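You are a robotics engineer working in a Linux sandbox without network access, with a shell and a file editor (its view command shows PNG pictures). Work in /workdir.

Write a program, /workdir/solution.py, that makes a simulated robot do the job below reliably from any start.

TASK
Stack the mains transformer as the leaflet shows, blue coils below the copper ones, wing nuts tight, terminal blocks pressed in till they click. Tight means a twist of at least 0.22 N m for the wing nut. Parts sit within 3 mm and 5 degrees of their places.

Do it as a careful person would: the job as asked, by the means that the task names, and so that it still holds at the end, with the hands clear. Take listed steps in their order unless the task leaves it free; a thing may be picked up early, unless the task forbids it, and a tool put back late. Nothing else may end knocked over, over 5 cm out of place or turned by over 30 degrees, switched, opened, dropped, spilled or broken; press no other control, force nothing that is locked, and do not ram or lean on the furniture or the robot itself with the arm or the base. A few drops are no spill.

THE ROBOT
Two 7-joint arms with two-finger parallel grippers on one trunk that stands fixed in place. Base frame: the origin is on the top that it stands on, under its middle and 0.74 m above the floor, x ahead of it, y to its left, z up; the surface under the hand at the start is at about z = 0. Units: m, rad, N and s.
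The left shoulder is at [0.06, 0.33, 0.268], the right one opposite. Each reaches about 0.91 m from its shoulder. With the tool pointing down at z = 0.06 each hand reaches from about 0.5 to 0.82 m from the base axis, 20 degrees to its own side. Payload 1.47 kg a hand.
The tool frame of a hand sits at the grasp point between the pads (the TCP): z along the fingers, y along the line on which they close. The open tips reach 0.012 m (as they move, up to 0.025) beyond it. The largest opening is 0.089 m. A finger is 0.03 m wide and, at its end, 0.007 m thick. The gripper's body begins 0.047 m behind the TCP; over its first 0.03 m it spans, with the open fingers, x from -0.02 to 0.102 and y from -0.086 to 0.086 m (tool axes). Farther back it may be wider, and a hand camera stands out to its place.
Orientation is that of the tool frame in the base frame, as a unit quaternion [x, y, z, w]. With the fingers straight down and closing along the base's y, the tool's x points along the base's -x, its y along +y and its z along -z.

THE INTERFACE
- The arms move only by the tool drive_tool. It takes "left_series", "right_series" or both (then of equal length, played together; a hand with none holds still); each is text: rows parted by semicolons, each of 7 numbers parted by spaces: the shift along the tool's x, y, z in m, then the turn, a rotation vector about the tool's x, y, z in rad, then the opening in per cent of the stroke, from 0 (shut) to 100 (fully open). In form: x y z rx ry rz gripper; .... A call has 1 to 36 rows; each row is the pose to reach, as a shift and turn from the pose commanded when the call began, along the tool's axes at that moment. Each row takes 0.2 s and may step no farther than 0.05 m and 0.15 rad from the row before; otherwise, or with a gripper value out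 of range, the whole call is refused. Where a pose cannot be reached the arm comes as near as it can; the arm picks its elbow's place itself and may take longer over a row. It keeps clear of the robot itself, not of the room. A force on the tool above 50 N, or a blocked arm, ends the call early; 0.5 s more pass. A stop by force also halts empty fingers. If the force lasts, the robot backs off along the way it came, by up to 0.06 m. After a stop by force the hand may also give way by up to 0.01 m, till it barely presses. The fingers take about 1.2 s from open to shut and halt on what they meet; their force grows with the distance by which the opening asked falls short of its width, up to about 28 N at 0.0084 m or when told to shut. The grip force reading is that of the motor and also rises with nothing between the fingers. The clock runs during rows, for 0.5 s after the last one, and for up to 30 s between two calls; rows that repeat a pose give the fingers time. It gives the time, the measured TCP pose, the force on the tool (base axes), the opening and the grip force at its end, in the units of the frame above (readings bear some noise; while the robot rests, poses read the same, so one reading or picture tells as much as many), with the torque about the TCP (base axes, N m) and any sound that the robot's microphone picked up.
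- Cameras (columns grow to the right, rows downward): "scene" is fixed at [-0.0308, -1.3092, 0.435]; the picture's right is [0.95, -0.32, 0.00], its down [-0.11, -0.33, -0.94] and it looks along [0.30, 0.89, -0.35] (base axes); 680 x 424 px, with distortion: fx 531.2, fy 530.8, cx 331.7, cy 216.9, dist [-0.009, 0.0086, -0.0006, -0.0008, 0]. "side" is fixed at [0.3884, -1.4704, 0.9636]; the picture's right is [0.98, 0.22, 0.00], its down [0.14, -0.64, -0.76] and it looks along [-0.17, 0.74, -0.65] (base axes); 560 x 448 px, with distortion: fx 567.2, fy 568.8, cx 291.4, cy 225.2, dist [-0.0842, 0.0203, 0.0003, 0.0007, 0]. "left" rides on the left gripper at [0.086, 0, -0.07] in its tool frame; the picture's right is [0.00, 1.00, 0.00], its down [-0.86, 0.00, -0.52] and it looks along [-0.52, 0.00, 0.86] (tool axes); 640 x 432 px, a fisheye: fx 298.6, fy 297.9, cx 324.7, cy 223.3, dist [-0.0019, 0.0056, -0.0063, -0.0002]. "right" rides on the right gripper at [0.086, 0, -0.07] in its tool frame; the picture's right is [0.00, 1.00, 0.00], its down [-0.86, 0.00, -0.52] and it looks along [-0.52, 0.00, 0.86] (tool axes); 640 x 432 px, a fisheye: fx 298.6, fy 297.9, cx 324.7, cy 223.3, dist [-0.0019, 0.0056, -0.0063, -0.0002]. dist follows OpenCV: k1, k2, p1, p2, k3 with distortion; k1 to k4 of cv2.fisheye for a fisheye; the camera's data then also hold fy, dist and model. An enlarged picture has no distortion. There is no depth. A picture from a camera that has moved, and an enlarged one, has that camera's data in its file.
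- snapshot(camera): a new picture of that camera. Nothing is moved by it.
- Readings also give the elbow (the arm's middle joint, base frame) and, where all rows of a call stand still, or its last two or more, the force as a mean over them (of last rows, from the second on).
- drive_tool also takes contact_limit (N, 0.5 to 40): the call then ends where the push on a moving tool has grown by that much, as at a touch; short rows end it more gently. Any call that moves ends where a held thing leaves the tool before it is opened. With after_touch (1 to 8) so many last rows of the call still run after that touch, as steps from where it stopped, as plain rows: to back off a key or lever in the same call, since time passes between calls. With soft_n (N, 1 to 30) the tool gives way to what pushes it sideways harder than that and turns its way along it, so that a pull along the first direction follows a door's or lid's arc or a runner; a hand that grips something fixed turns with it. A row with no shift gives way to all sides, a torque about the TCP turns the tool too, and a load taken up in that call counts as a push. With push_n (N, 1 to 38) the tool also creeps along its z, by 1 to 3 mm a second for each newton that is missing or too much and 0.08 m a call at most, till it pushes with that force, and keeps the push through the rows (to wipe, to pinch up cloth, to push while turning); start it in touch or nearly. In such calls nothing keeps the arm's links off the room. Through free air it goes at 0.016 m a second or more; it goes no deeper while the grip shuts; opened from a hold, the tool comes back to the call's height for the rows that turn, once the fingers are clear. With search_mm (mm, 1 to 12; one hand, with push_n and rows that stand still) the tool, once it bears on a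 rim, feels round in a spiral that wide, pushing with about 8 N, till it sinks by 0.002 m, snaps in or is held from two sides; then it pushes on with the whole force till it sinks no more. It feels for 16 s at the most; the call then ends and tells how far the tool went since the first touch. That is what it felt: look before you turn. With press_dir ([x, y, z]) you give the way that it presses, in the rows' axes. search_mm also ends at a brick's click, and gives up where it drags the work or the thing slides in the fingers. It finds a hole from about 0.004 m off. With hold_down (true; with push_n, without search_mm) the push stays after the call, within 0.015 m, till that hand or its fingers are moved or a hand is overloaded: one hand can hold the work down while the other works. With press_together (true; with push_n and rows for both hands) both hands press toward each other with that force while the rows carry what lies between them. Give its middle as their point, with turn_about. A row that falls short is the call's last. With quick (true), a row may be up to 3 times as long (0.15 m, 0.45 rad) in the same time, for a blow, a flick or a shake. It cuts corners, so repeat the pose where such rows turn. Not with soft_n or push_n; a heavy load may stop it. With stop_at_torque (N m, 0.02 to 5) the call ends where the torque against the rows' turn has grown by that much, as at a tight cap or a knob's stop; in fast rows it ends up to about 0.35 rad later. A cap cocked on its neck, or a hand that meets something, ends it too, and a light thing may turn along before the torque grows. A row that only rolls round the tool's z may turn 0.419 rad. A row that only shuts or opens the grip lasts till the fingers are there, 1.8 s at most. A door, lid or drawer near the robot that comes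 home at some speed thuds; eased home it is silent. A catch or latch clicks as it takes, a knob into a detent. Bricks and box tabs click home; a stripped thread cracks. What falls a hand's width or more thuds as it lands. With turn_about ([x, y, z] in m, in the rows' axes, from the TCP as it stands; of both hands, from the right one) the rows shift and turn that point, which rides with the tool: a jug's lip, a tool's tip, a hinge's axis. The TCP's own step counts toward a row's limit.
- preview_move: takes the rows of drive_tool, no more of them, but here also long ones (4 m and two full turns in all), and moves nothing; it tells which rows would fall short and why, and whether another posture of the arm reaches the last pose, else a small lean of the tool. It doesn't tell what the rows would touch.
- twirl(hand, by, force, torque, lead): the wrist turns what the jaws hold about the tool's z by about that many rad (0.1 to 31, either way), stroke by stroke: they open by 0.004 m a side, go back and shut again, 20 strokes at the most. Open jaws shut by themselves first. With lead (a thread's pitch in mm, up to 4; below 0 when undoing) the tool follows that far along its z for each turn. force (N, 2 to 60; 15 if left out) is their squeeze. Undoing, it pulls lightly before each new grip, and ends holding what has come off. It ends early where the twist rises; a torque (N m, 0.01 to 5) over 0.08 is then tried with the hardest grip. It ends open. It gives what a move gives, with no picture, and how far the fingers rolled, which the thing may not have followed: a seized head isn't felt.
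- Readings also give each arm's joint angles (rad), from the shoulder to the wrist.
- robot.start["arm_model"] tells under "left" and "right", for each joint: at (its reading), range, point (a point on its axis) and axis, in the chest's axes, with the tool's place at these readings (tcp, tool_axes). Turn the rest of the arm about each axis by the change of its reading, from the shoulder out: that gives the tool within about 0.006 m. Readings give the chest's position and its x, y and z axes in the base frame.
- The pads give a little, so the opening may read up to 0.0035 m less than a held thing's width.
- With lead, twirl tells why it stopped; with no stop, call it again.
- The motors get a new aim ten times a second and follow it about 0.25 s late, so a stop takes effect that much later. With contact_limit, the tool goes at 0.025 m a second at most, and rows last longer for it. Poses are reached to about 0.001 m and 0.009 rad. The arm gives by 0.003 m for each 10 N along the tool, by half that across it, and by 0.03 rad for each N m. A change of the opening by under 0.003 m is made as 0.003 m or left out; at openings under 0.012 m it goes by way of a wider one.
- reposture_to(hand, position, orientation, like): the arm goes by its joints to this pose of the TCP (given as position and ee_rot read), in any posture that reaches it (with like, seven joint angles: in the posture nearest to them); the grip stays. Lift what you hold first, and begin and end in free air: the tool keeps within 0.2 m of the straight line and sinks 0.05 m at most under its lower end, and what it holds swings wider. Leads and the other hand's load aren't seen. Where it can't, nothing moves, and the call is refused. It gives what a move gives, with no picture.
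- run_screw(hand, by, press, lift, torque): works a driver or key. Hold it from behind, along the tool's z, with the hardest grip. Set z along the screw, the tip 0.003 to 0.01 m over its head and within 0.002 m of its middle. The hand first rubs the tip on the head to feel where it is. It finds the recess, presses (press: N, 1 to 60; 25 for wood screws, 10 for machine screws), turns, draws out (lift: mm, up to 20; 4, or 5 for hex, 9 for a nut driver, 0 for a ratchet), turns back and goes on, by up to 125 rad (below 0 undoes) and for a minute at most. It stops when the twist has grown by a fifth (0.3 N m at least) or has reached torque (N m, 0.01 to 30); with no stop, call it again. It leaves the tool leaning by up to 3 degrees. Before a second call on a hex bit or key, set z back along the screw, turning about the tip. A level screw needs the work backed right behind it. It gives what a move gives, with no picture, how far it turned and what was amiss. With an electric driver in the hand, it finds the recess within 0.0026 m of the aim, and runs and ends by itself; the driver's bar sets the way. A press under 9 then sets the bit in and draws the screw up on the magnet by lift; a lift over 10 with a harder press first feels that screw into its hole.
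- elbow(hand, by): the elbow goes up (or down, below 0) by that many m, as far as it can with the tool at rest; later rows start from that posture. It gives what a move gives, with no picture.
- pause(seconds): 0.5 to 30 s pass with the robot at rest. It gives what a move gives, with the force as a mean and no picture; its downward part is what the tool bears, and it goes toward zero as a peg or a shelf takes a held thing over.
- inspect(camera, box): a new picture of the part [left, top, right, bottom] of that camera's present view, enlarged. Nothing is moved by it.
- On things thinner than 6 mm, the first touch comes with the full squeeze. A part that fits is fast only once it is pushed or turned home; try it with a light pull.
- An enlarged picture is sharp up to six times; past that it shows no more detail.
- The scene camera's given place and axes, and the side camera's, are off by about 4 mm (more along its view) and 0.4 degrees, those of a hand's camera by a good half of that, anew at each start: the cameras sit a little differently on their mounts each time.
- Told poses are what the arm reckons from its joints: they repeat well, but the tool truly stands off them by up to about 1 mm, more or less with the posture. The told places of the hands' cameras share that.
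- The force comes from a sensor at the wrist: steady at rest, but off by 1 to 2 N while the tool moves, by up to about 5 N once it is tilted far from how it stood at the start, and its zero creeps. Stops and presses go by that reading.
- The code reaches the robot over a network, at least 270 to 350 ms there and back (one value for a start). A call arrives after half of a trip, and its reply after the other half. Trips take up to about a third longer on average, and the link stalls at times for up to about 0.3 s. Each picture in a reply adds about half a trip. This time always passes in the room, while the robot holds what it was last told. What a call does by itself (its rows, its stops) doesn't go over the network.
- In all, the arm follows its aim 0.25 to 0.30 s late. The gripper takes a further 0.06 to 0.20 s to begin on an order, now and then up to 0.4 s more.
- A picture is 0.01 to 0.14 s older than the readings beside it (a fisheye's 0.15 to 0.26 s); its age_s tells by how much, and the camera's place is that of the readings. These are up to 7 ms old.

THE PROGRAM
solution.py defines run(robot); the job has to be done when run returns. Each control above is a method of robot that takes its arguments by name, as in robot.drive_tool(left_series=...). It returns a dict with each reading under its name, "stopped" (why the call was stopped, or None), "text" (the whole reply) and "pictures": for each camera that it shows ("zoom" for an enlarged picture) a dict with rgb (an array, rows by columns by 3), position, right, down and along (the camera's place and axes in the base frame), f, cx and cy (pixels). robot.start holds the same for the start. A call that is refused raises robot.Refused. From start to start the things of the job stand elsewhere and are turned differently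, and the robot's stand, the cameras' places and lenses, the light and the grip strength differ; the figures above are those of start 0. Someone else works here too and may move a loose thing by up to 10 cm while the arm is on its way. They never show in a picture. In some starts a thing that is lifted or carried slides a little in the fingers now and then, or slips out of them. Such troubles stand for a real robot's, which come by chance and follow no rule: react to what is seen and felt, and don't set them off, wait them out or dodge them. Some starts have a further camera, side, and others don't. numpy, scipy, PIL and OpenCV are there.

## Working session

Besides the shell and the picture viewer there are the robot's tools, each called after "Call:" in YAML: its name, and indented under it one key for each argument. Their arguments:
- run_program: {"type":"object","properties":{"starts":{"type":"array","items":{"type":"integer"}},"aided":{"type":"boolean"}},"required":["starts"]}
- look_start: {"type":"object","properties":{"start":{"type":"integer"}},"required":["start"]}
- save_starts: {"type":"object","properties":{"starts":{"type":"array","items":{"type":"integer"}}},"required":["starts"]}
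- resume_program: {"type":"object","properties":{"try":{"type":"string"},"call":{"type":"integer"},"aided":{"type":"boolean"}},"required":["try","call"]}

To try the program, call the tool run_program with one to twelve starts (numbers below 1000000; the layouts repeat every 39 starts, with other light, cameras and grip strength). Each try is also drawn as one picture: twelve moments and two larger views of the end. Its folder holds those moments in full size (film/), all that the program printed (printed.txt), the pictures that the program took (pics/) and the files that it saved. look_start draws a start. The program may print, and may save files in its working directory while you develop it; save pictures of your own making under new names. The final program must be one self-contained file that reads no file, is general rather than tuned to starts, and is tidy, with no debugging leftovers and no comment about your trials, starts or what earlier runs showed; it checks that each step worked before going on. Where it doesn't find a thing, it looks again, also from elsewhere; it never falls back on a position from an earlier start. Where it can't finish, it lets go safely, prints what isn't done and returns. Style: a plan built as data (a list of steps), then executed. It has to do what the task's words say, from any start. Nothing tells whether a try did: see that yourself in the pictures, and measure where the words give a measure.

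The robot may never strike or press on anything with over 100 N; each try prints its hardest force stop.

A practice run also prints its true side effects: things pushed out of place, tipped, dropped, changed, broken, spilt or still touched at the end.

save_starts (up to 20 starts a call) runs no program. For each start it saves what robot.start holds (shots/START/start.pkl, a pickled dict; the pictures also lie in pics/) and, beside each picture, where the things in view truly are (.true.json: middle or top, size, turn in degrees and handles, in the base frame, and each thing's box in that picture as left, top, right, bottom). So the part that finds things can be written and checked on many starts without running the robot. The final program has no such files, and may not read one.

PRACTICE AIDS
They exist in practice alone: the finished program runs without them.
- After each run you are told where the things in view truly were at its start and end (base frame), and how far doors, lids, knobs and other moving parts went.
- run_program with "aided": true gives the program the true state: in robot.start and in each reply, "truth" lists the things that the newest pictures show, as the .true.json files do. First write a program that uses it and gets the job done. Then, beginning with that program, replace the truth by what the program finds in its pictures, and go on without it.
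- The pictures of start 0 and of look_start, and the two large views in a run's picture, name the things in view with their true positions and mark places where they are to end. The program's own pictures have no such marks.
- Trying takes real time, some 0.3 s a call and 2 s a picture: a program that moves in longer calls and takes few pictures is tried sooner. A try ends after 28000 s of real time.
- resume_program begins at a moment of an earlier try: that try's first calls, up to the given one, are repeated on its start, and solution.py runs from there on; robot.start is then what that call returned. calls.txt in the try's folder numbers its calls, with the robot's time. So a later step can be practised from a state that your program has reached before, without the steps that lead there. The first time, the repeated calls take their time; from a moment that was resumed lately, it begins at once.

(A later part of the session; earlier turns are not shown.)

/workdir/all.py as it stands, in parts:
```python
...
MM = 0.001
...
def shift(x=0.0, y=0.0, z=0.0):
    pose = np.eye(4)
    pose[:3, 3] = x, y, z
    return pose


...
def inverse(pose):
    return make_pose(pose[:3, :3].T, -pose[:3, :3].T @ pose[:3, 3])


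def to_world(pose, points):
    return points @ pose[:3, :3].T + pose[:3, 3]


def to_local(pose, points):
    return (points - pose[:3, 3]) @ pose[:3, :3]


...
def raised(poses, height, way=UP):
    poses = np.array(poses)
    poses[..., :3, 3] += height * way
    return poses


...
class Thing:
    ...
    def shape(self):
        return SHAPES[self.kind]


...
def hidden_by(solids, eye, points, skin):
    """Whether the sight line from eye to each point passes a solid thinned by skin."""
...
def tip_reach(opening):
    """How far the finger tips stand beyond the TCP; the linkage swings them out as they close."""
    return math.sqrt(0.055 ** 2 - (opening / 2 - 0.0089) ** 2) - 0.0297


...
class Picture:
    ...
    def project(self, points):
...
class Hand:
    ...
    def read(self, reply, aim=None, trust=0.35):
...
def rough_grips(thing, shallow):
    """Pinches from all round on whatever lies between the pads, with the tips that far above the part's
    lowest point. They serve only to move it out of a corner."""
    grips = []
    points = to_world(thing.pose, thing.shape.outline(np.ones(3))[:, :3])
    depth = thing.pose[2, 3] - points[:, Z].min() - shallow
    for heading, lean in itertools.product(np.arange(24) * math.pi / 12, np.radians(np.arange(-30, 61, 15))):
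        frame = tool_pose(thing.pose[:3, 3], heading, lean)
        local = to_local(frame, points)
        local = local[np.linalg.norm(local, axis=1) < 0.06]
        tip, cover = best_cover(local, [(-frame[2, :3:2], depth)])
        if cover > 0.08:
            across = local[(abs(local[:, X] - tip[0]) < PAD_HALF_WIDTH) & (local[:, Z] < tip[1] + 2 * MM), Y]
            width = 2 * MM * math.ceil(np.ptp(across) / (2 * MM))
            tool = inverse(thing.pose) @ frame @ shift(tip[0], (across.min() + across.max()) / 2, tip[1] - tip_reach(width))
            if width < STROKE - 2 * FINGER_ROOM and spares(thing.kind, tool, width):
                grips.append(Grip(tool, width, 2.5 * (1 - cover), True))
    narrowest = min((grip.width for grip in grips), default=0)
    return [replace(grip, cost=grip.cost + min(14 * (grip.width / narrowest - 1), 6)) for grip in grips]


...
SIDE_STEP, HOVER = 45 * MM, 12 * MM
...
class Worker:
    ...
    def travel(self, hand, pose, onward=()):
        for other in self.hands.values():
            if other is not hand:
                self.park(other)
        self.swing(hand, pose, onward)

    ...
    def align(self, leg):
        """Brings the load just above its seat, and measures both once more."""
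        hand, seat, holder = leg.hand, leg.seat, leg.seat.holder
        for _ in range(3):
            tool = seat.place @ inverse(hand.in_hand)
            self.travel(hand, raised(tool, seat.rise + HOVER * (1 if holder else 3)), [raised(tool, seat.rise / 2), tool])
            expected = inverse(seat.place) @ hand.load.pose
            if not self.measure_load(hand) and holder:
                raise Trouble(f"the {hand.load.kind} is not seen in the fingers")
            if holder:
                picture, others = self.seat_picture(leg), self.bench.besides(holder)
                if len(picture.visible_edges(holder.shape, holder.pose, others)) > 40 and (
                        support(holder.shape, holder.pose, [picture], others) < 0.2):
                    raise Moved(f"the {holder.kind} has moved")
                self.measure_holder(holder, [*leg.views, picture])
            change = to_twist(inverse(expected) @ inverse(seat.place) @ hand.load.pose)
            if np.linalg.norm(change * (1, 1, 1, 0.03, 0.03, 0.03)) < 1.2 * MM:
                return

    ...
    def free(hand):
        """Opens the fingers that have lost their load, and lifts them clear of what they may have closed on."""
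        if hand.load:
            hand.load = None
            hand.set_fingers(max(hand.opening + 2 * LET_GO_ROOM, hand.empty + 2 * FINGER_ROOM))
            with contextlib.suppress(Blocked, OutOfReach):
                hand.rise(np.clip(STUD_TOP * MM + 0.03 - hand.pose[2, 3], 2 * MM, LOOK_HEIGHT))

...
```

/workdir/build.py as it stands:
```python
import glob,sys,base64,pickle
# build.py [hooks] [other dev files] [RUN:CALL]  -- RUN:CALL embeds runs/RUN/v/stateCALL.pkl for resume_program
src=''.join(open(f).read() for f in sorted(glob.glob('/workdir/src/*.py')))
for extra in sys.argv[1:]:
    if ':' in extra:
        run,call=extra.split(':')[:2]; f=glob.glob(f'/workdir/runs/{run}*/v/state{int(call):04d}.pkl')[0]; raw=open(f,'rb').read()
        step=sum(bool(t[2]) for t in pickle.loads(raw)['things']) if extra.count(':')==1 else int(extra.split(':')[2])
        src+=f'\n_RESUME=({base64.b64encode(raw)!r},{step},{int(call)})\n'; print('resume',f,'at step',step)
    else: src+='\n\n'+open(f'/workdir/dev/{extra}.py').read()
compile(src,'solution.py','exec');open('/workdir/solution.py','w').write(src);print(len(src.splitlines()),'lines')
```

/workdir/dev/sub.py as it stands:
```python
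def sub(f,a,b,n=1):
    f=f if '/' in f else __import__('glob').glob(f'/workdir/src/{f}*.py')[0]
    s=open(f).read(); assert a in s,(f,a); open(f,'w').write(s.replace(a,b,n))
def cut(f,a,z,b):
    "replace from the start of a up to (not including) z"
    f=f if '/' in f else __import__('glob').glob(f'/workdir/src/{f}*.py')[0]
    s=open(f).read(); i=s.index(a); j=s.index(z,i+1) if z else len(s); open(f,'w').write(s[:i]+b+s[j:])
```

```bash
cd /workdir && cat src/c_vision.py
```

```text
# ---------------------------------------------------------------- pictures and model fitting

EDGE_FLOOR = 3.0                    # grey levels a pixel at which an edge counts by half
SHARP = 0.9 * MM                    # the size of a pixel up to which small marks show
ON_TOP = np.array([5 * MM, 5 * MM, 0.05 * MM, 0.001, 0.001, 0.2])
LOOSE = np.array([5 * MM, 5 * MM, 3 * MM, 0.2, 0.2, 0.2])
AS_GRIPPED = np.array([1 * MM, 0.4 * MM, 0.15 * MM, 0.008, 0.008, 0.008])
# How a load may have moved between the pads, the likeliest first: the spans to sweep, and the play then left.
SLIDES = [((0, 0, 12 * MM, 0, 0, 0), (0.3 * MM, 0.4 * MM, 2 * MM, 0.008, 0.008, 0.008)),
          ((9 * MM, 0, 12 * MM, 0, 0, 0), (2 * MM, 0.4 * MM, 2 * MM, 0.008, 0.008, 0.008)),
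          ((12 * MM, 0, 12 * MM, 0, 0.36, 0), (2 * MM, 0.4 * MM, 2 * MM, 0.012, 0.08, 0.012))]
MOUNT_PLAY = np.array([2.5 * MM] * 3 + [0.004] * 3)


def sample(image, pixels):
    flat = pixels.reshape(-1, 2).astype(np.float32)
    padded = np.pad(flat, ((0, -len(flat) % 1024), (0, 0))).reshape(-1, 1024, 2)
    values = cv2.remap(image, padded, None, cv2.INTER_LINEAR)
    return values.reshape(-1, image.shape[2])[:len(flat)].reshape(*pixels.shape[:-1], -1)


def edge_field(image, blur):
    """Edge strength (0 to 1) times the cosine and sine of twice the edge's direction."""
    smooth = cv2.GaussianBlur(image, (0, 0), blur)
    gx, gy = (cv2.Sobel(smooth, cv2.CV_32F, *order) * (max(blur, 1.0) / 8) for order in ((1, 0), (0, 1)))
    xx, yy, xy = (gx * gx).mean(2), (gy * gy).mean(2), (gx * gy).mean(2)
    return np.dstack([yy - xx, -2 * xy]) / (xx + yy + EDGE_FLOOR ** 2)[..., None]


def doubled(directions):
    x, y = directions[..., 0], directions[..., 1]
    return np.stack([x * x - y * y, 2 * x * y], -1)


def colour_match(image, colour):
    """How well white-balanced pixels fit a named colour, from 0 to 1."""
    red, green, blue = np.moveaxis(np.log(image + 4), -1, 0)
    warm, leafy = red - blue, green - (red + blue) / 2
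    margin = {
        "red": lambda: np.minimum(red - green - 0.45, -leafy - 0.15),
        "blue": lambda: np.minimum(-warm - 0.6, blue - green - 0.35),
        "green": lambda: leafy - 0.3,
        "wood": lambda: np.minimum(warm - 0.25, leafy + 0.05),
        "brown": lambda: np.minimum(warm - 0.25, leafy + 0.12),
        "copper": lambda: np.maximum(np.minimum(0.35 - np.hypot(warm - 0.08, 2 * leafy), green - 4.75),
                                     np.minimum(warm - 1.0, leafy + 0.15)),
        "grey": lambda: 0.35 - np.hypot(warm, 2 * leafy),
    }[colour]()
    return np.clip(0.5 + margin / 0.2, 0, 1)


class Picture:
    """A picture of a hand's camera. The hand holds the correction of the camera's mount."""

    def __init__(self, data, hand):
        self.data, self.hand = data, hand
        self.tool, self.opening = hand.pose, hand.opening
        self.image = data["rgb"].astype(np.float32)
        axes = Rotation.from_matrix(np.stack([data["right"], data["down"], data["along"]], 1)).as_matrix()
        self.told_mount = inverse(self.tool) @ make_pose(axes, data["position"])
        self.cache = {}

    @property
    def camera(self):
        return self.tool @ self.hand.mount_error @ self.told_mount

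    def project(self, points):
        data = self.data
        local = to_local(self.camera, points)
        if data.get("model") == "fisheye":
            off_axis = np.maximum(np.hypot(local[..., 0], local[..., 1]), 1e-9)
            angle = np.minimum(np.arctan2(off_axis, local[..., 2]), 1.3)
            scale = angle * np.polyval([*data["dist"][::-1], 1], angle ** 2) / off_axis
        else:
            scale = 1 / np.maximum(local[..., 2], 1e-3)
        return local[..., :2] * scale[..., None] * (data["f"], data.get("fy", data["f"])) + (data["cx"], data["cy"])

    def inside(self, pixels):
        height, width = self.image.shape[:2]
        within = (pixels > 3).all(-1) & (pixels < (width - 4, height - 4)).all(-1)
        if self.data.get("model") == "fisheye":
            within &= np.linalg.norm(pixels - (self.data["cx"], self.data["cy"]), axis=-1) < self.data["f"]
        return within

    def footprint(self):
        """The part of the bench (x, y from and to) that the picture shows well."""
        ticks = np.arange(-0.4, 0.41, 0.02)
        points = np.array(list(itertools.product(ticks, ticks, [0.0]))) + self.camera[:3, 3] * (1, 1, 0)
        steep = unit(self.camera[:3, 3] - points)[:, 2] > 0.74
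        points = points[self.inside(self.project(points)) & steep, :2]
        return np.concatenate([points.min(0, initial=9), points.max(0, initial=-9)])

    def pixel_size(self, point):
        return np.linalg.norm(point - self.camera[:3, 3]) / self.data["f"]

    def directions(self, points, tangents):
        pixels = self.project(points)
        return pixels, unit(self.project(points + 1e-4 * tangents) - pixels)

    def filtered(self, function, blur):
        blur = 0.7 * 1.5 ** max(0, round(math.log(max(blur, 0.7) / 0.7, 1.5)))
        if (function, blur) not in self.cache:
            self.cache[function, blur] = function(self.image, blur)
        return self.cache[function, blur]

    def balanced(self, pixels, blur=0.0):
        """Colours at the pixels, with the cast of the picture's grey parts taken out."""
        if "cast" not in self.cache:
            colours = self.image[::4, ::4].reshape(-1, 3) + 1
            grey = colours[(colours.max(1) < 1.35 * colours.min(1)) & (colours.min(1) > 40)]
            self.cache["cast"] = np.median(grey / grey.mean(1, keepdims=True), 0) if len(grey) > 500 else 1
        image = self.filtered(blurred, blur) if blur else self.image
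        return (sample(image, pixels) / self.cache["cast"]).astype(np.float32)

    def unhidden(self, points, others):
        eye = self.camera[:3, 3]
        sights = unit(points - eye)
        free = self.inside(self.project(points))
        free &= ~hidden_by(hand_solids(self.opening), to_local(self.tool, eye), to_local(self.tool, points), -0.8 * MM)
        for thing in others:
            pose = self.tool @ self.hand.in_hand if thing is self.hand.load else thing.pose
            offset = pose[:3, 3] - eye
            near = free & (offset @ offset - (sights @ offset) ** 2 < (thing.shape.radius + 2 * MM) ** 2)
            if near.any():
                free[near] = ~hidden_by(thing.shape.solids, to_local(pose, eye), to_local(pose, points[near]), -0.8 * MM)
        return free

    def shows(self, thing, others):
        """Whether the thing is in plain view, and not far off."""
        points = to_world(thing.pose, thing.shape.edges[:, :3])
        steep = unit(self.camera[:3, 3] - thing.pose[:3, 3])[2] > 0.74
        return steep and self.unhidden(points, [other for other in others if other.shape.edges.size]).mean() > 0.7

    def explained(self, things):
        """A mask of the pixels that the hand and the things take up; of a board, only its rim."""
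        mask = np.zeros(self.image.shape[:2], np.uint8)
        grid = np.array(list(itertools.product((-1, -0.5, 0, 0.5, 1), repeat=3)))
        solids = [(hand_solids(self.opening), self.tool)]
        for thing in things:
            if thing.kind == "board":
                rim = self.project(to_world(thing.pose, thing.shape.edges[:, :3]))
                for column, row in np.clip(rim, -99, 999).astype(int).tolist():
                    cv2.circle(mask, (column, row), 3, 1, -1)
            elif thing.kind not in ("pedestal", "blocks"):
                solids.append((thing.shape.solids, thing.pose))
        for solid, pose in [(solid, pose) for group, pose in solids for solid in group]:
            points = to_world(pose, solid[:3] + grid * (solid[3:6] + 2 * MM))
            points = points[(points[:, 2] > -5 * MM) & (points[:, 2] < self.camera[2, 3] - 0.02)]
            if len(points):
                cv2.fillConvexPoly(mask, cv2.convexHull(np.clip(self.project(points), -999, 1999).astype(np.int32)), 1)
        return mask[..., None].astype(np.float32)

    def off_known_edges(self, things, width):
        """A mask that leaves out the edges of the things."""
        mask = np.ones(self.image.shape[:2], np.uint8)
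        for thing in things:
            edges = self.visible_edges(thing.shape, thing.pose, [other for other in things if other is not thing])
            strokes = [self.project(to_world(thing.pose, edges[:, :3] + ahead * edges[:, 3:])) for ahead in (-width, width)]
            cv2.polylines(mask, np.stack(strokes, 1).astype(np.int32), False, 0,
                          max(1, round(width / self.pixel_size(thing.pose[:3, 3]))))
        return mask[..., None].astype(np.float32)

    def visible_edges(self, shape, pose, others):
        eye = to_local(pose, self.camera[:3, 3])
        edges = shape.outline(eye)
        edges = edges[~hidden_by(shape.solids, eye, edges[:, :3], 0.45 * MM)]
        return edges[self.unhidden(to_world(pose, edges[:, :3]), others)]


def blurred(image, blur):
    return cv2.GaussianBlur(image, (0, 0), blur)


def nearest_edges(picture, points, tangents, reach):
    """For each model sample: the edge found across it, the way across, and whether there is one."""
    pixels, along = picture.directions(points, tangents)
    across = along[:, ::-1] * (-1, 1)
    span = max(1.5, reach / picture.pixel_size(points.mean(0)))
    step = max(0.5, span / 8)
    offsets = np.arange(-math.ceil(span / step) - 2, math.ceil(span / step) + 3) * step
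    grid = (pixels[:, None, None] + offsets[:, None, None] * across[:, None, None]
            + np.arange(-2, 3)[:, None] * max(1.0, step) * along[:, None, None])
    profile = sample(picture.filtered(blurred, step), grid).mean(2)
    slope = np.sqrt(((profile[:, 2:] - profile[:, :-2]) ** 2).mean(2))
    before, peak, after = slope[:, :-2], slope[:, 1:-1], slope[:, 2:]
    offsets = offsets[2:-2]
    merit = ((peak >= before) & (peak > after)) * peak / (peak + 12) * np.exp(-0.7 * (offsets / span) ** 2)
    best = (np.arange(len(points)), merit.argmax(1))
    fine = 0.5 * (before - after)[best] / np.minimum((before - 2 * peak + after)[best], -1e-6)
    found = (merit[best] > 0) & (peak[best] > 2.0)
    return pixels + across * (offsets[best[1]] + step * np.clip(fine, -1, 1))[:, None], across, found


def edge_equations(picture, shape, pose, others, reach):
    """Distances (m) from the model's edges to the seen ones, their points, and their gradients."""
    edges = picture.visible_edges(shape, pose, others)
    if len(edges) < 6:
        return np.zeros(0), np.zeros((0, 3)), np.zeros((0, 3))
    points = to_world(pose, edges[:, :3])
    seen, across, found = nearest_edges(picture, points, edges[:, 3:] @ pose[:3, :3].T, reach)
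    pixels = picture.project(points)
    gradient = np.stack([((picture.project(points + 1e-5 * e) - pixels) * across).sum(1) for e in np.eye(3)], 1) / 1e-5
    scale = np.linalg.norm(gradient, axis=1)
    return (((seen - pixels) * across).sum(1) / scale)[found], points[found], (gradient / scale[:, None])[found]


def twist_rows(frame, points, gradient):
    local = gradient @ frame[:3, :3]
    return np.hstack([local, np.cross(to_local(frame, points), local)])


def refine(shape, pose, pictures, others, play=ON_TOP, axes=np.eye(3), reach=2 * MM, calibrate=False):
    """Moves the model onto the pictures' edges, within play along axes; may fit the mount too."""
    start = make_pose(axes, pose[:3, 3])
    hand = pictures[0].hand
    play = np.concatenate([play, MOUNT_PLAY if calibrate else np.full(6, 1e-9)])
    twist = np.concatenate([np.zeros(6), to_twist(hand.mount_error) if calibrate else np.zeros(6)])
    body = inverse(start) @ pose
    for stage in np.repeat(np.geomspace(reach, min(reach, 0.45 * MM), 4), 2):
        normal, pull = np.diag(play ** -2.0), -twist * play ** -2.0
        for picture in pictures:
            miss, points, gradient = edge_equations(picture, shape, pose, others, stage)
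            rows = np.hstack([twist_rows(make_pose(axes, pose[:3, 3]), points, gradient),
                              -twist_rows(picture.tool, points, gradient)])
            noise = max(stage / 3, 0.4 * picture.pixel_size(pose[:3, 3]))
            weights = 0.25 / (noise ** 2 + miss ** 2)
            normal += rows.T @ (rows * weights[:, None])
            pull += rows.T @ (miss * weights)
        twist += play * np.linalg.solve(normal * np.outer(play, play), pull * play)
        pose = start @ from_twist(twist[:6]) @ body
        if calibrate:
            hand.mount_error = from_twist(twist[6:])
    return pose


def wrong_marks(shape, pose, picture, others):
    """For each mark in plain view, whether it is as green as the middle of its face and should not be, or the reverse."""
    marks = np.array(shape.marks).reshape(-1, 4)
    points, middles = to_world(pose, marks[:, :3] * MM), to_world(pose, marks[:, :3] * (0, MM, MM))
    facing = (unit(middles - pose[:3, 3]) * unit(picture.camera[:3, 3] - points)).sum(1) > 0.35
    at_mark, at_middle = np.log(picture.balanced(picture.project(np.array([points, middles]))) + 4) @ (-0.5, 1, -0.5)
    return ((at_mark > 0.55 * at_middle) != marks[:, 3])[facing & picture.unhidden(points, others)]


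def support(shape, pose, pictures, others):
    """How much of the model's visible outline the pictures bear out; about 1 for a good fit."""
    votes, faults = [], []
    for picture in pictures:
        if shape.marks and picture.pixel_size(pose[:3, 3]) < SHARP:
            faults += list(wrong_marks(shape, pose, picture, others))
        edges = picture.visible_edges(shape, pose, others)
        if len(edges):
            pixels, along = picture.directions(to_world(pose, edges[:, :3]), edges[:, 3:] @ pose[:3, :3].T)
            strengths = picture.filtered(edge_field, 0.2 * MM / picture.pixel_size(pose[:3, 3]))
            votes += list((sample(strengths, pixels) * doubled(along)).sum(1))
    return float(np.sum(votes) / max(len(votes), 30) / shape.crisp - 0.4 * np.sum(faults) / max(len(faults), 4))


def sweep(shape, pose, pictures, others, spans, step, axes=np.eye(3)):
    """The best pose on a grid that runs over spans (three shifts, three turns) along axes."""
    steps = [step] * 3 + [min(1.2 * step / shape.radius, 0.12)] * 3
    ticks = [np.arange(-round(span / s), round(span / s) + 1) * s for span, s in zip(spans, steps)]
    shifts = np.array(list(itertools.product(*ticks[:3]))) @ axes.T
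    best = (-1.0, pose)
    for angles in itertools.product(*ticks[3:]):
        turned = make_pose(Rotation.from_rotvec(axes @ angles).as_matrix() @ pose[:3, :3], pose[:3, 3])
        total, count = np.zeros(len(shifts)), 0
        for picture in pictures:
            edges = picture.visible_edges(shape, turned, others)
            edges = edges[::1 + len(edges) // 150]
            if len(edges):
                points = to_world(turned, edges[:, :3])
                along = picture.directions(points, edges[:, 3:] @ turned[:3, :3].T)[1]
                strengths = picture.filtered(edge_field, 0.4 * step / picture.pixel_size(pose[:3, 3]))
                total += (sample(strengths, picture.project(points + shifts[:, None])) * doubled(along)).sum((1, 2))
                count += len(edges)
        scores = total / max(count, 30)
        if scores.max() > best[0]:
            best = (scores.max(), shift(*shifts[scores.argmax()]) @ turned)
    return best[1]


def fit_mount(thing, pictures, others):
    """Fits the thing and the camera's mount together, starting from where each view alone puts the thing."""
    shape, hand, rows, sides = thing.shape, pictures[0].hand, [np.eye(6)[2:] * [[9], [0.1], [0.1], [0.1]]], [np.zeros(4)]
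    hand.mount_error = np.eye(4)
    for picture in pictures:
        pose = sweep(shape, thing.pose, [picture], others, (16 * MM, 16 * MM, 0, 0, 0, 0.04), 2 * MM)
        pose = refine(shape, pose, [picture], others, reach=3 * MM)
        if support(shape, pose, [picture], others) > 0.5:
            sight = unit(pose[:3, 3] - picture.camera[:3, 3])
            across = np.eye(3) - np.outer(sight, sight)
            rows.append(across @ np.hstack([np.eye(3), -picture.tool[:3, :3]]))
            sides.append(across @ (pose - thing.pose)[:3, 3])
    shifts = np.linalg.lstsq(np.vstack(rows), np.concatenate(sides), rcond=None)[0]
    hand.mount_error = shift(*shifts[3:])
    return refine(shape, shift(*shifts[:2]) @ thing.pose, pictures, others, reach=4 * MM, calibrate=True)


def axes_along(closing, way):
    """Axes with z along way, and y as near to the closing axis as can be."""
    across = unit(np.cross(closing, way))
    return np.stack([across, np.cross(way, across), way], 1)


def fit_load(shape, gripped, picture, others):
    """The pose of a part between the fingers, its support, and whether it has slid. One picture tells
    its distance poorly, so that is left as it was gripped unless a slide fits plainly better."""
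    closing, sight = picture.tool[:3, Y], unit(gripped[:3, 3] - picture.camera[:3, 3])
    held = refine(shape, gripped, [picture], others, AS_GRIPPED, axes_along(closing, sight), reach=1.5 * MM)
    best, axes = (held, support(shape, held, [picture], others), False), axes_along(closing, way_up(picture.tool))
    for spans, play in SLIDES:
        if best[1] < 0.95:
            pose = sweep(shape, gripped, [picture], others, spans, 1.1 * MM, axes)
            pose = refine(shape, pose, [picture], others, np.array(play), axes, reach=1.5 * MM)
            score = support(shape, pose, [picture], others)
            best = (pose, score, True) if score > best[1] + 0.13 else best
    return best


def face_colour(shape, pose, picture, others):
    """How well the colour of the thing's upper face fits."""
    spots, level = shape.face.points, shape.face.level
    points = to_world(pose @ inverse(shape.rests[0].pose), np.c_[spots, np.full(len(spots), level)])
    votes = colour_match(picture.balanced(picture.project(points)), shape.colour)[picture.unhidden(points, others)]
    return float(votes.sum() / max(len(votes), 1))


def body_colour(shape, pose, pictures, others):
    """How well the colour within the thing's outline fits."""
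    points = to_world(pose, shape.inner)
    votes = [vote for picture in pictures for vote in
             colour_match(picture.balanced(picture.project(points)), shape.colour)[picture.unhidden(points, others)]]
    return float(np.sum(votes) / max(len(votes), 1))


def cast_edges(shape, pose, sight):
    """The edges that show along the line of sight: their points and directions in the base's axes."""
    eye = to_local(pose, pose[:3, 3] - sight)
    edges = shape.outline(eye)
    edges = edges[~hidden_by(shape.solids, eye, edges[:, :3], 0.45 * MM)]
    return to_world(pose, edges[:, :3]), edges[:, 3:] @ pose[:3, :3].T


def kernel_of(points, tangents, face, cell, half):
    """Edges and points of the thing's own colour, all in a plane, as a correlation kernel."""
    kernel = np.zeros((2 * half + 1, 2 * half + 1, 3), np.float32)
    columns, rows = np.rint(points / cell + half).astype(int).T
    np.add.at(kernel[..., :2], (rows, columns), doubled(unit(tangents)) / len(rows))
    columns, rows = np.rint(face / cell + half).astype(int).T
    np.add.at(kernel[..., 2], (rows, columns), 0.5 / len(rows))
    return kernel


def face_template(shape, heading, cell):
    points, tangents = cast_edges(shape, turn(Z, heading) @ shape.rests[0].pose, np.array([0, 1e-3, -5]))
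    level = (abs(points[:, 2] - shape.face.level) < 2.5 * MM) & (abs(tangents[:, 2]) < 0.5)
    half = math.ceil(np.linalg.norm(points[level, :2], axis=1).max() / cell) + 1
    spots = shape.face.points @ turn(Z, heading)[:2, :2].T
    return kernel_of(points[level, :2], tangents[level, :2], spots, cell, half)


def layers_of(picture, plane, colour, trusted):
    """The picture laid out on a plane: the edges, where they are trusted, and the lack of the colour."""
    pixels = picture.project(plane)
    middle = plane[len(plane) // 2, plane.shape[1] // 2]
    blur = 0.4 * np.linalg.norm(plane[0, 1] - plane[0, 0]) / picture.pixel_size(middle)
    view = blurred(picture.balanced(pixels, blur * (blur > 1)), 0.5)
    layers = np.dstack([edge_field(view, 1.0) * sample(trusted, pixels), colour_match(view, colour) - 1])
    return np.where(picture.inside(pixels)[..., None], layers, (0, 0, -1)).astype(np.float32)


def detect(kind, floor, picture, area, others, count):
    """Likely poses of a kind laid out on a floor, from its upper face; area is x, y from and to."""
    shape = SHAPES[kind]
    cell = float(np.clip(shape.radius / 25, 1.4 * MM, 3 * MM))
    margin = shape.radius + 2 * cell
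    xs, ys = (np.arange(area[k] - margin, area[k + 2] + margin, cell) for k in (X, Y))
    plane = np.dstack([*np.meshgrid(xs, ys), np.full((len(ys), len(xs)), floor + shape.face.level)])
    layers = layers_of(picture, plane, shape.colour, 1 - picture.explained(others))
    best, headings = np.full(plane.shape[:2], -1.0), np.zeros(plane.shape[:2])
    for heading in np.arange(0, shape.face.period + 1e-6, min(2.2 * cell / shape.radius, 0.2)):
        kernel = face_template(shape, heading, cell)
        scores = np.pad(cv2.matchTemplate(layers, kernel, cv2.TM_CCORR), len(kernel) // 2, constant_values=-1)
        headings[scores > best] = heading
        best = np.maximum(best, scores)
    best[(plane[..., :2] < area[:2]).any(2) | (plane[..., :2] > area[2:]).any(2)] = -1
    poses = (shift(*plane[peak][:2], floor) @ turn(Z, headings[peak]) @ shape.rests[0].pose
             for peak in peaks(best - 0.15, plane, max(0.012, 0.3 * shape.radius)))
    free = (pose for pose in poses
            if all(distance_to(t.shape.solids, to_local(t.pose, pose[:3, 3])) > -1 * MM for t in others))
    return list(itertools.islice(free, count))


@functools.cache
def all_tips(kind, spacing):
    """Turns that tip a kind in all ways that look different, its rests first."""
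    shape, ups = SHAPES[kind], np.zeros((0, 3))
    turns = np.array(shape.alike + shape.similar * bool(shape.marks))[:, :3, :3]
    rests = [(lying.pose[2, :3], 0.1) for lying in shape.rests]
    for up, apart in rests + [(up, spacing) for up in unit(np.random.default_rng(0).normal(size=(2000, 3)))]:
        if (turns @ up @ ups.T).max(initial=0) < math.cos(apart):
            ups = np.vstack([ups, up])
    return [tipped_up(np.eye(4), up) for up in ups]


def body_template(shape, pose, sight, cell, half):
    """The whole thing, cast along the line of sight on the level of its middle."""
    cast = np.vstack([np.eye(2), -sight[:2] / sight[2]])
    points, tangents = cast_edges(shape, pose, sight)
    return kernel_of(points @ cast, tangents @ cast, to_world(pose, shape.inner) @ cast, cell, half)


def fresh_layers(picture, planes, colour, others, cell):
    """For each plane, its layers without what the other things account for, and where it shows."""
    trusted = picture.off_known_edges(others, 2.5 * cell)
    for plane in planes:
        shown = picture.unhidden(plane.reshape(-1, 3), others).reshape(*plane.shape[:2], 1).astype(np.float32)
        yield layers_of(picture, plane, colour, trusted) * shown, shown[..., 0]


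def peaks(scores, places, apart):
    """The indices of the highest scores that lie apart, the highest first."""
    while scores.max(initial=0) > 0:
        peak = np.unravel_index(scores.argmax(), scores.shape)
        scores[np.linalg.norm(places - places[peak], axis=-1) < apart] = 0
        yield peak


def busy_spots(kind, pictures, area, others):
    """Points at which edges of all directions crowd in the colour of a small thing; the best come first."""
    shape, cell = SHAPES[kind], 1.4 * MM
    blur = 0.45 * shape.radius / cell
    xs, ys = (np.arange(area[k], area[k + 2], cell) for k in (X, Y))
    planes = np.stack(np.meshgrid(xs, ys, np.arange(0.01, 0.16, 0.02)), -1).transpose(2, 0, 1, 3)
    total, count = np.zeros((2, *planes.shape[:3]))
    for picture in pictures:
        for k, (layers, shown) in enumerate(fresh_layers(picture, planes, shape.colour, others, cell)):
            edges = layers[..., :2]
            crowd = blurred(np.linalg.norm(edges, axis=2), blur) - np.linalg.norm(blurred(edges, blur), axis=2)
            total[k] += np.sqrt(np.maximum(crowd, 0) * blurred((1 + layers[..., 2]) * shown, 0.7 * blur))
            count[k] += blurred(shown, blur)
    scores = total / (count + 0.7) * np.array([is_borne(shape, plane, others, cell) for plane in planes])
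    return (planes[peak] for peak in peaks(scores, planes * (1, 1, 0.4), 25 * MM))


def is_borne(shape, places, others, cell):
    """Whether a thing could lie with its middle at the places: near to something, and not within it."""
    gaps = np.array([places[..., Z], *(distance_to(t.shape.solids, to_local(t.pose, places)) for t in others)])
    bearers = [True, *(thing.kind not in ("robot", "leaflet") for thing in others)]
    return (gaps[bearers].min(0) < min(shape.radius, 55 * MM)) & (gaps.min(0) > -2 * cell)


def search(kind, pictures, middle, spans, others, count, grain=1.0):
    """Likely poses of a kind that may lie any way at all, within spans of a point; the best come first."""
    shape = SHAPES[kind]
    cell = grain * float(np.clip(shape.radius / 22, 1.3 * MM, 2.6 * MM))
    sights = [middle - picture.camera[:3, 3] for picture in pictures]
    half = math.ceil(shape.radius / cell / abs(unit(np.array(sights))[:, Z]).min()) + 1
    reach = math.ceil(spans[X] / cell)
    size = fft.next_fast_len(2 * (half + reach) + 1, True)
    ticks = (np.arange(size) - half - reach) * cell
    levels = np.arange(max(middle[Z] - spans[Z], 3 * MM), middle[Z] + spans[Z], 3.5 * cell)
    planes = np.stack(np.meshgrid(middle[X] + ticks, middle[Y] + ticks, levels), -1).transpose(2, 0, 1, 3)
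    places = planes[:, half:half + 2 * reach + 1, half:half + 2 * reach + 1]
    borne = np.array([is_borne(shape, level, others, cell) for level in places], bool).reshape(places.shape[:3])
    if not borne.any():
        return []
    planes, places, borne = (each[borne.any((1, 2))] for each in (planes, places, borne))
    spectra = [[layers for layers, _ in fresh_layers(picture, planes, shape.colour, others, cell)]
               for picture in pictures]
    spectra = fft.rfft2(np.concatenate(spectra, -1).transpose(0, 3, 1, 2))
    turns = [turn(Z, heading) @ tip for tip in all_tips(kind, 0.24 * grain ** 2)
             for heading in np.arange(0, 2 * math.pi, 2.5 * cell / shape.radius)]
    best, which = np.full(borne.shape, -1.0, np.float32), np.zeros(borne.shape, int)
    for k, pose in enumerate(turns):
        kernels = np.dstack([body_template(shape, pose, sight, cell, half) for sight in sights])
        product = np.einsum("lcyx,cyx->lyx", spectra, fft.rfft2(kernels.transpose(2, 0, 1), (size, size)).conj())
        scores = fft.irfft2(product, (size, size))[:, :2 * reach + 1, :2 * reach + 1] / len(pictures)
        better = (scores > best) & borne
        best[better], which[better] = scores[better], k
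    return [shift(*places[peak]) @ turns[which[peak]]
            for peak in itertools.islice(peaks(best, places, spans[X] / 6), count)]
```

```bash
cd /workdir && python3 - <<'E'
exec(open('/workdir/dev/sub.py').read())
sub('c',"""                free[near] = ~hidden_by(thing.shape.solids, to_local(pose, eye), to_local(pose, points[near]), -0.8 * MM)
""","""                free[near] = ~hidden_by(thing.shape.solids, to_local(pose, eye), to_local(pose, points[near]), HALO)
""")
sub('c',"to_local(self.tool, points), -0.8 * MM)","to_local(self.tool, points), HALO)")
sub('c',"""ON_TOP = np.array""","""HALO = -0.8 * MM                    # a thing hides that much more than its drawing
ON_TOP = np.array""")
sub('c',"""            strokes = [self.project(to_world(thing.pose, edges[:, :3] + ahead * edges[:, 3:])) for ahead in (-width, width)]
""","""            strokes = [self.project(to_world(thing.pose, edges[:, :3] + ahead * edges[:, 3:]))
                       for ahead in (-width, width)]
""")
sub('c','"""For each mark in plain view, whether it is as green as the middle of its face and should not be, or the reverse."""','"""For each mark in plain view, whether it is wrongly as green as the middle of its face, or wrongly not."""')
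sub('c',"""    shape, hand, rows, sides = thing.shape, pictures[0].hand, [np.eye(6)[2:] * [[9], [0.1], [0.1], [0.1]]], [np.zeros(4)]
""","""    shape, hand = thing.shape, pictures[0].hand
    rows, sides = [np.eye(6)[2:] * [[9], [0.1], [0.1], [0.1]]], [np.zeros(4)]
""")
sub('f',"""            tool = inverse(thing.pose) @ frame @ shift(tip[0], (across.min() + across.max()) / 2, tip[1] - tip_reach(width))
""","""            middle = (across.min() + across.max()) / 2
            tool = inverse(thing.pose) @ frame @ shift(tip[0], middle, tip[1] - tip_reach(width))
""")
sub('g',"""            self.travel(hand, raised(tool, seat.rise + HOVER * (1 if holder else 3)), [raised(tool, seat.rise / 2), tool])
""","""            height = seat.rise + HOVER * (1 if holder else 3)
            self.travel(hand, raised(tool, height), [raised(tool, seat.rise / 2), tool])
""")
E
awk 'length>120{print FILENAME":"FNR": "length}' src/*.py; python3 build.py hooks; rm -rf src_043; cp -r src src_043
```

```text
2526 lines
```

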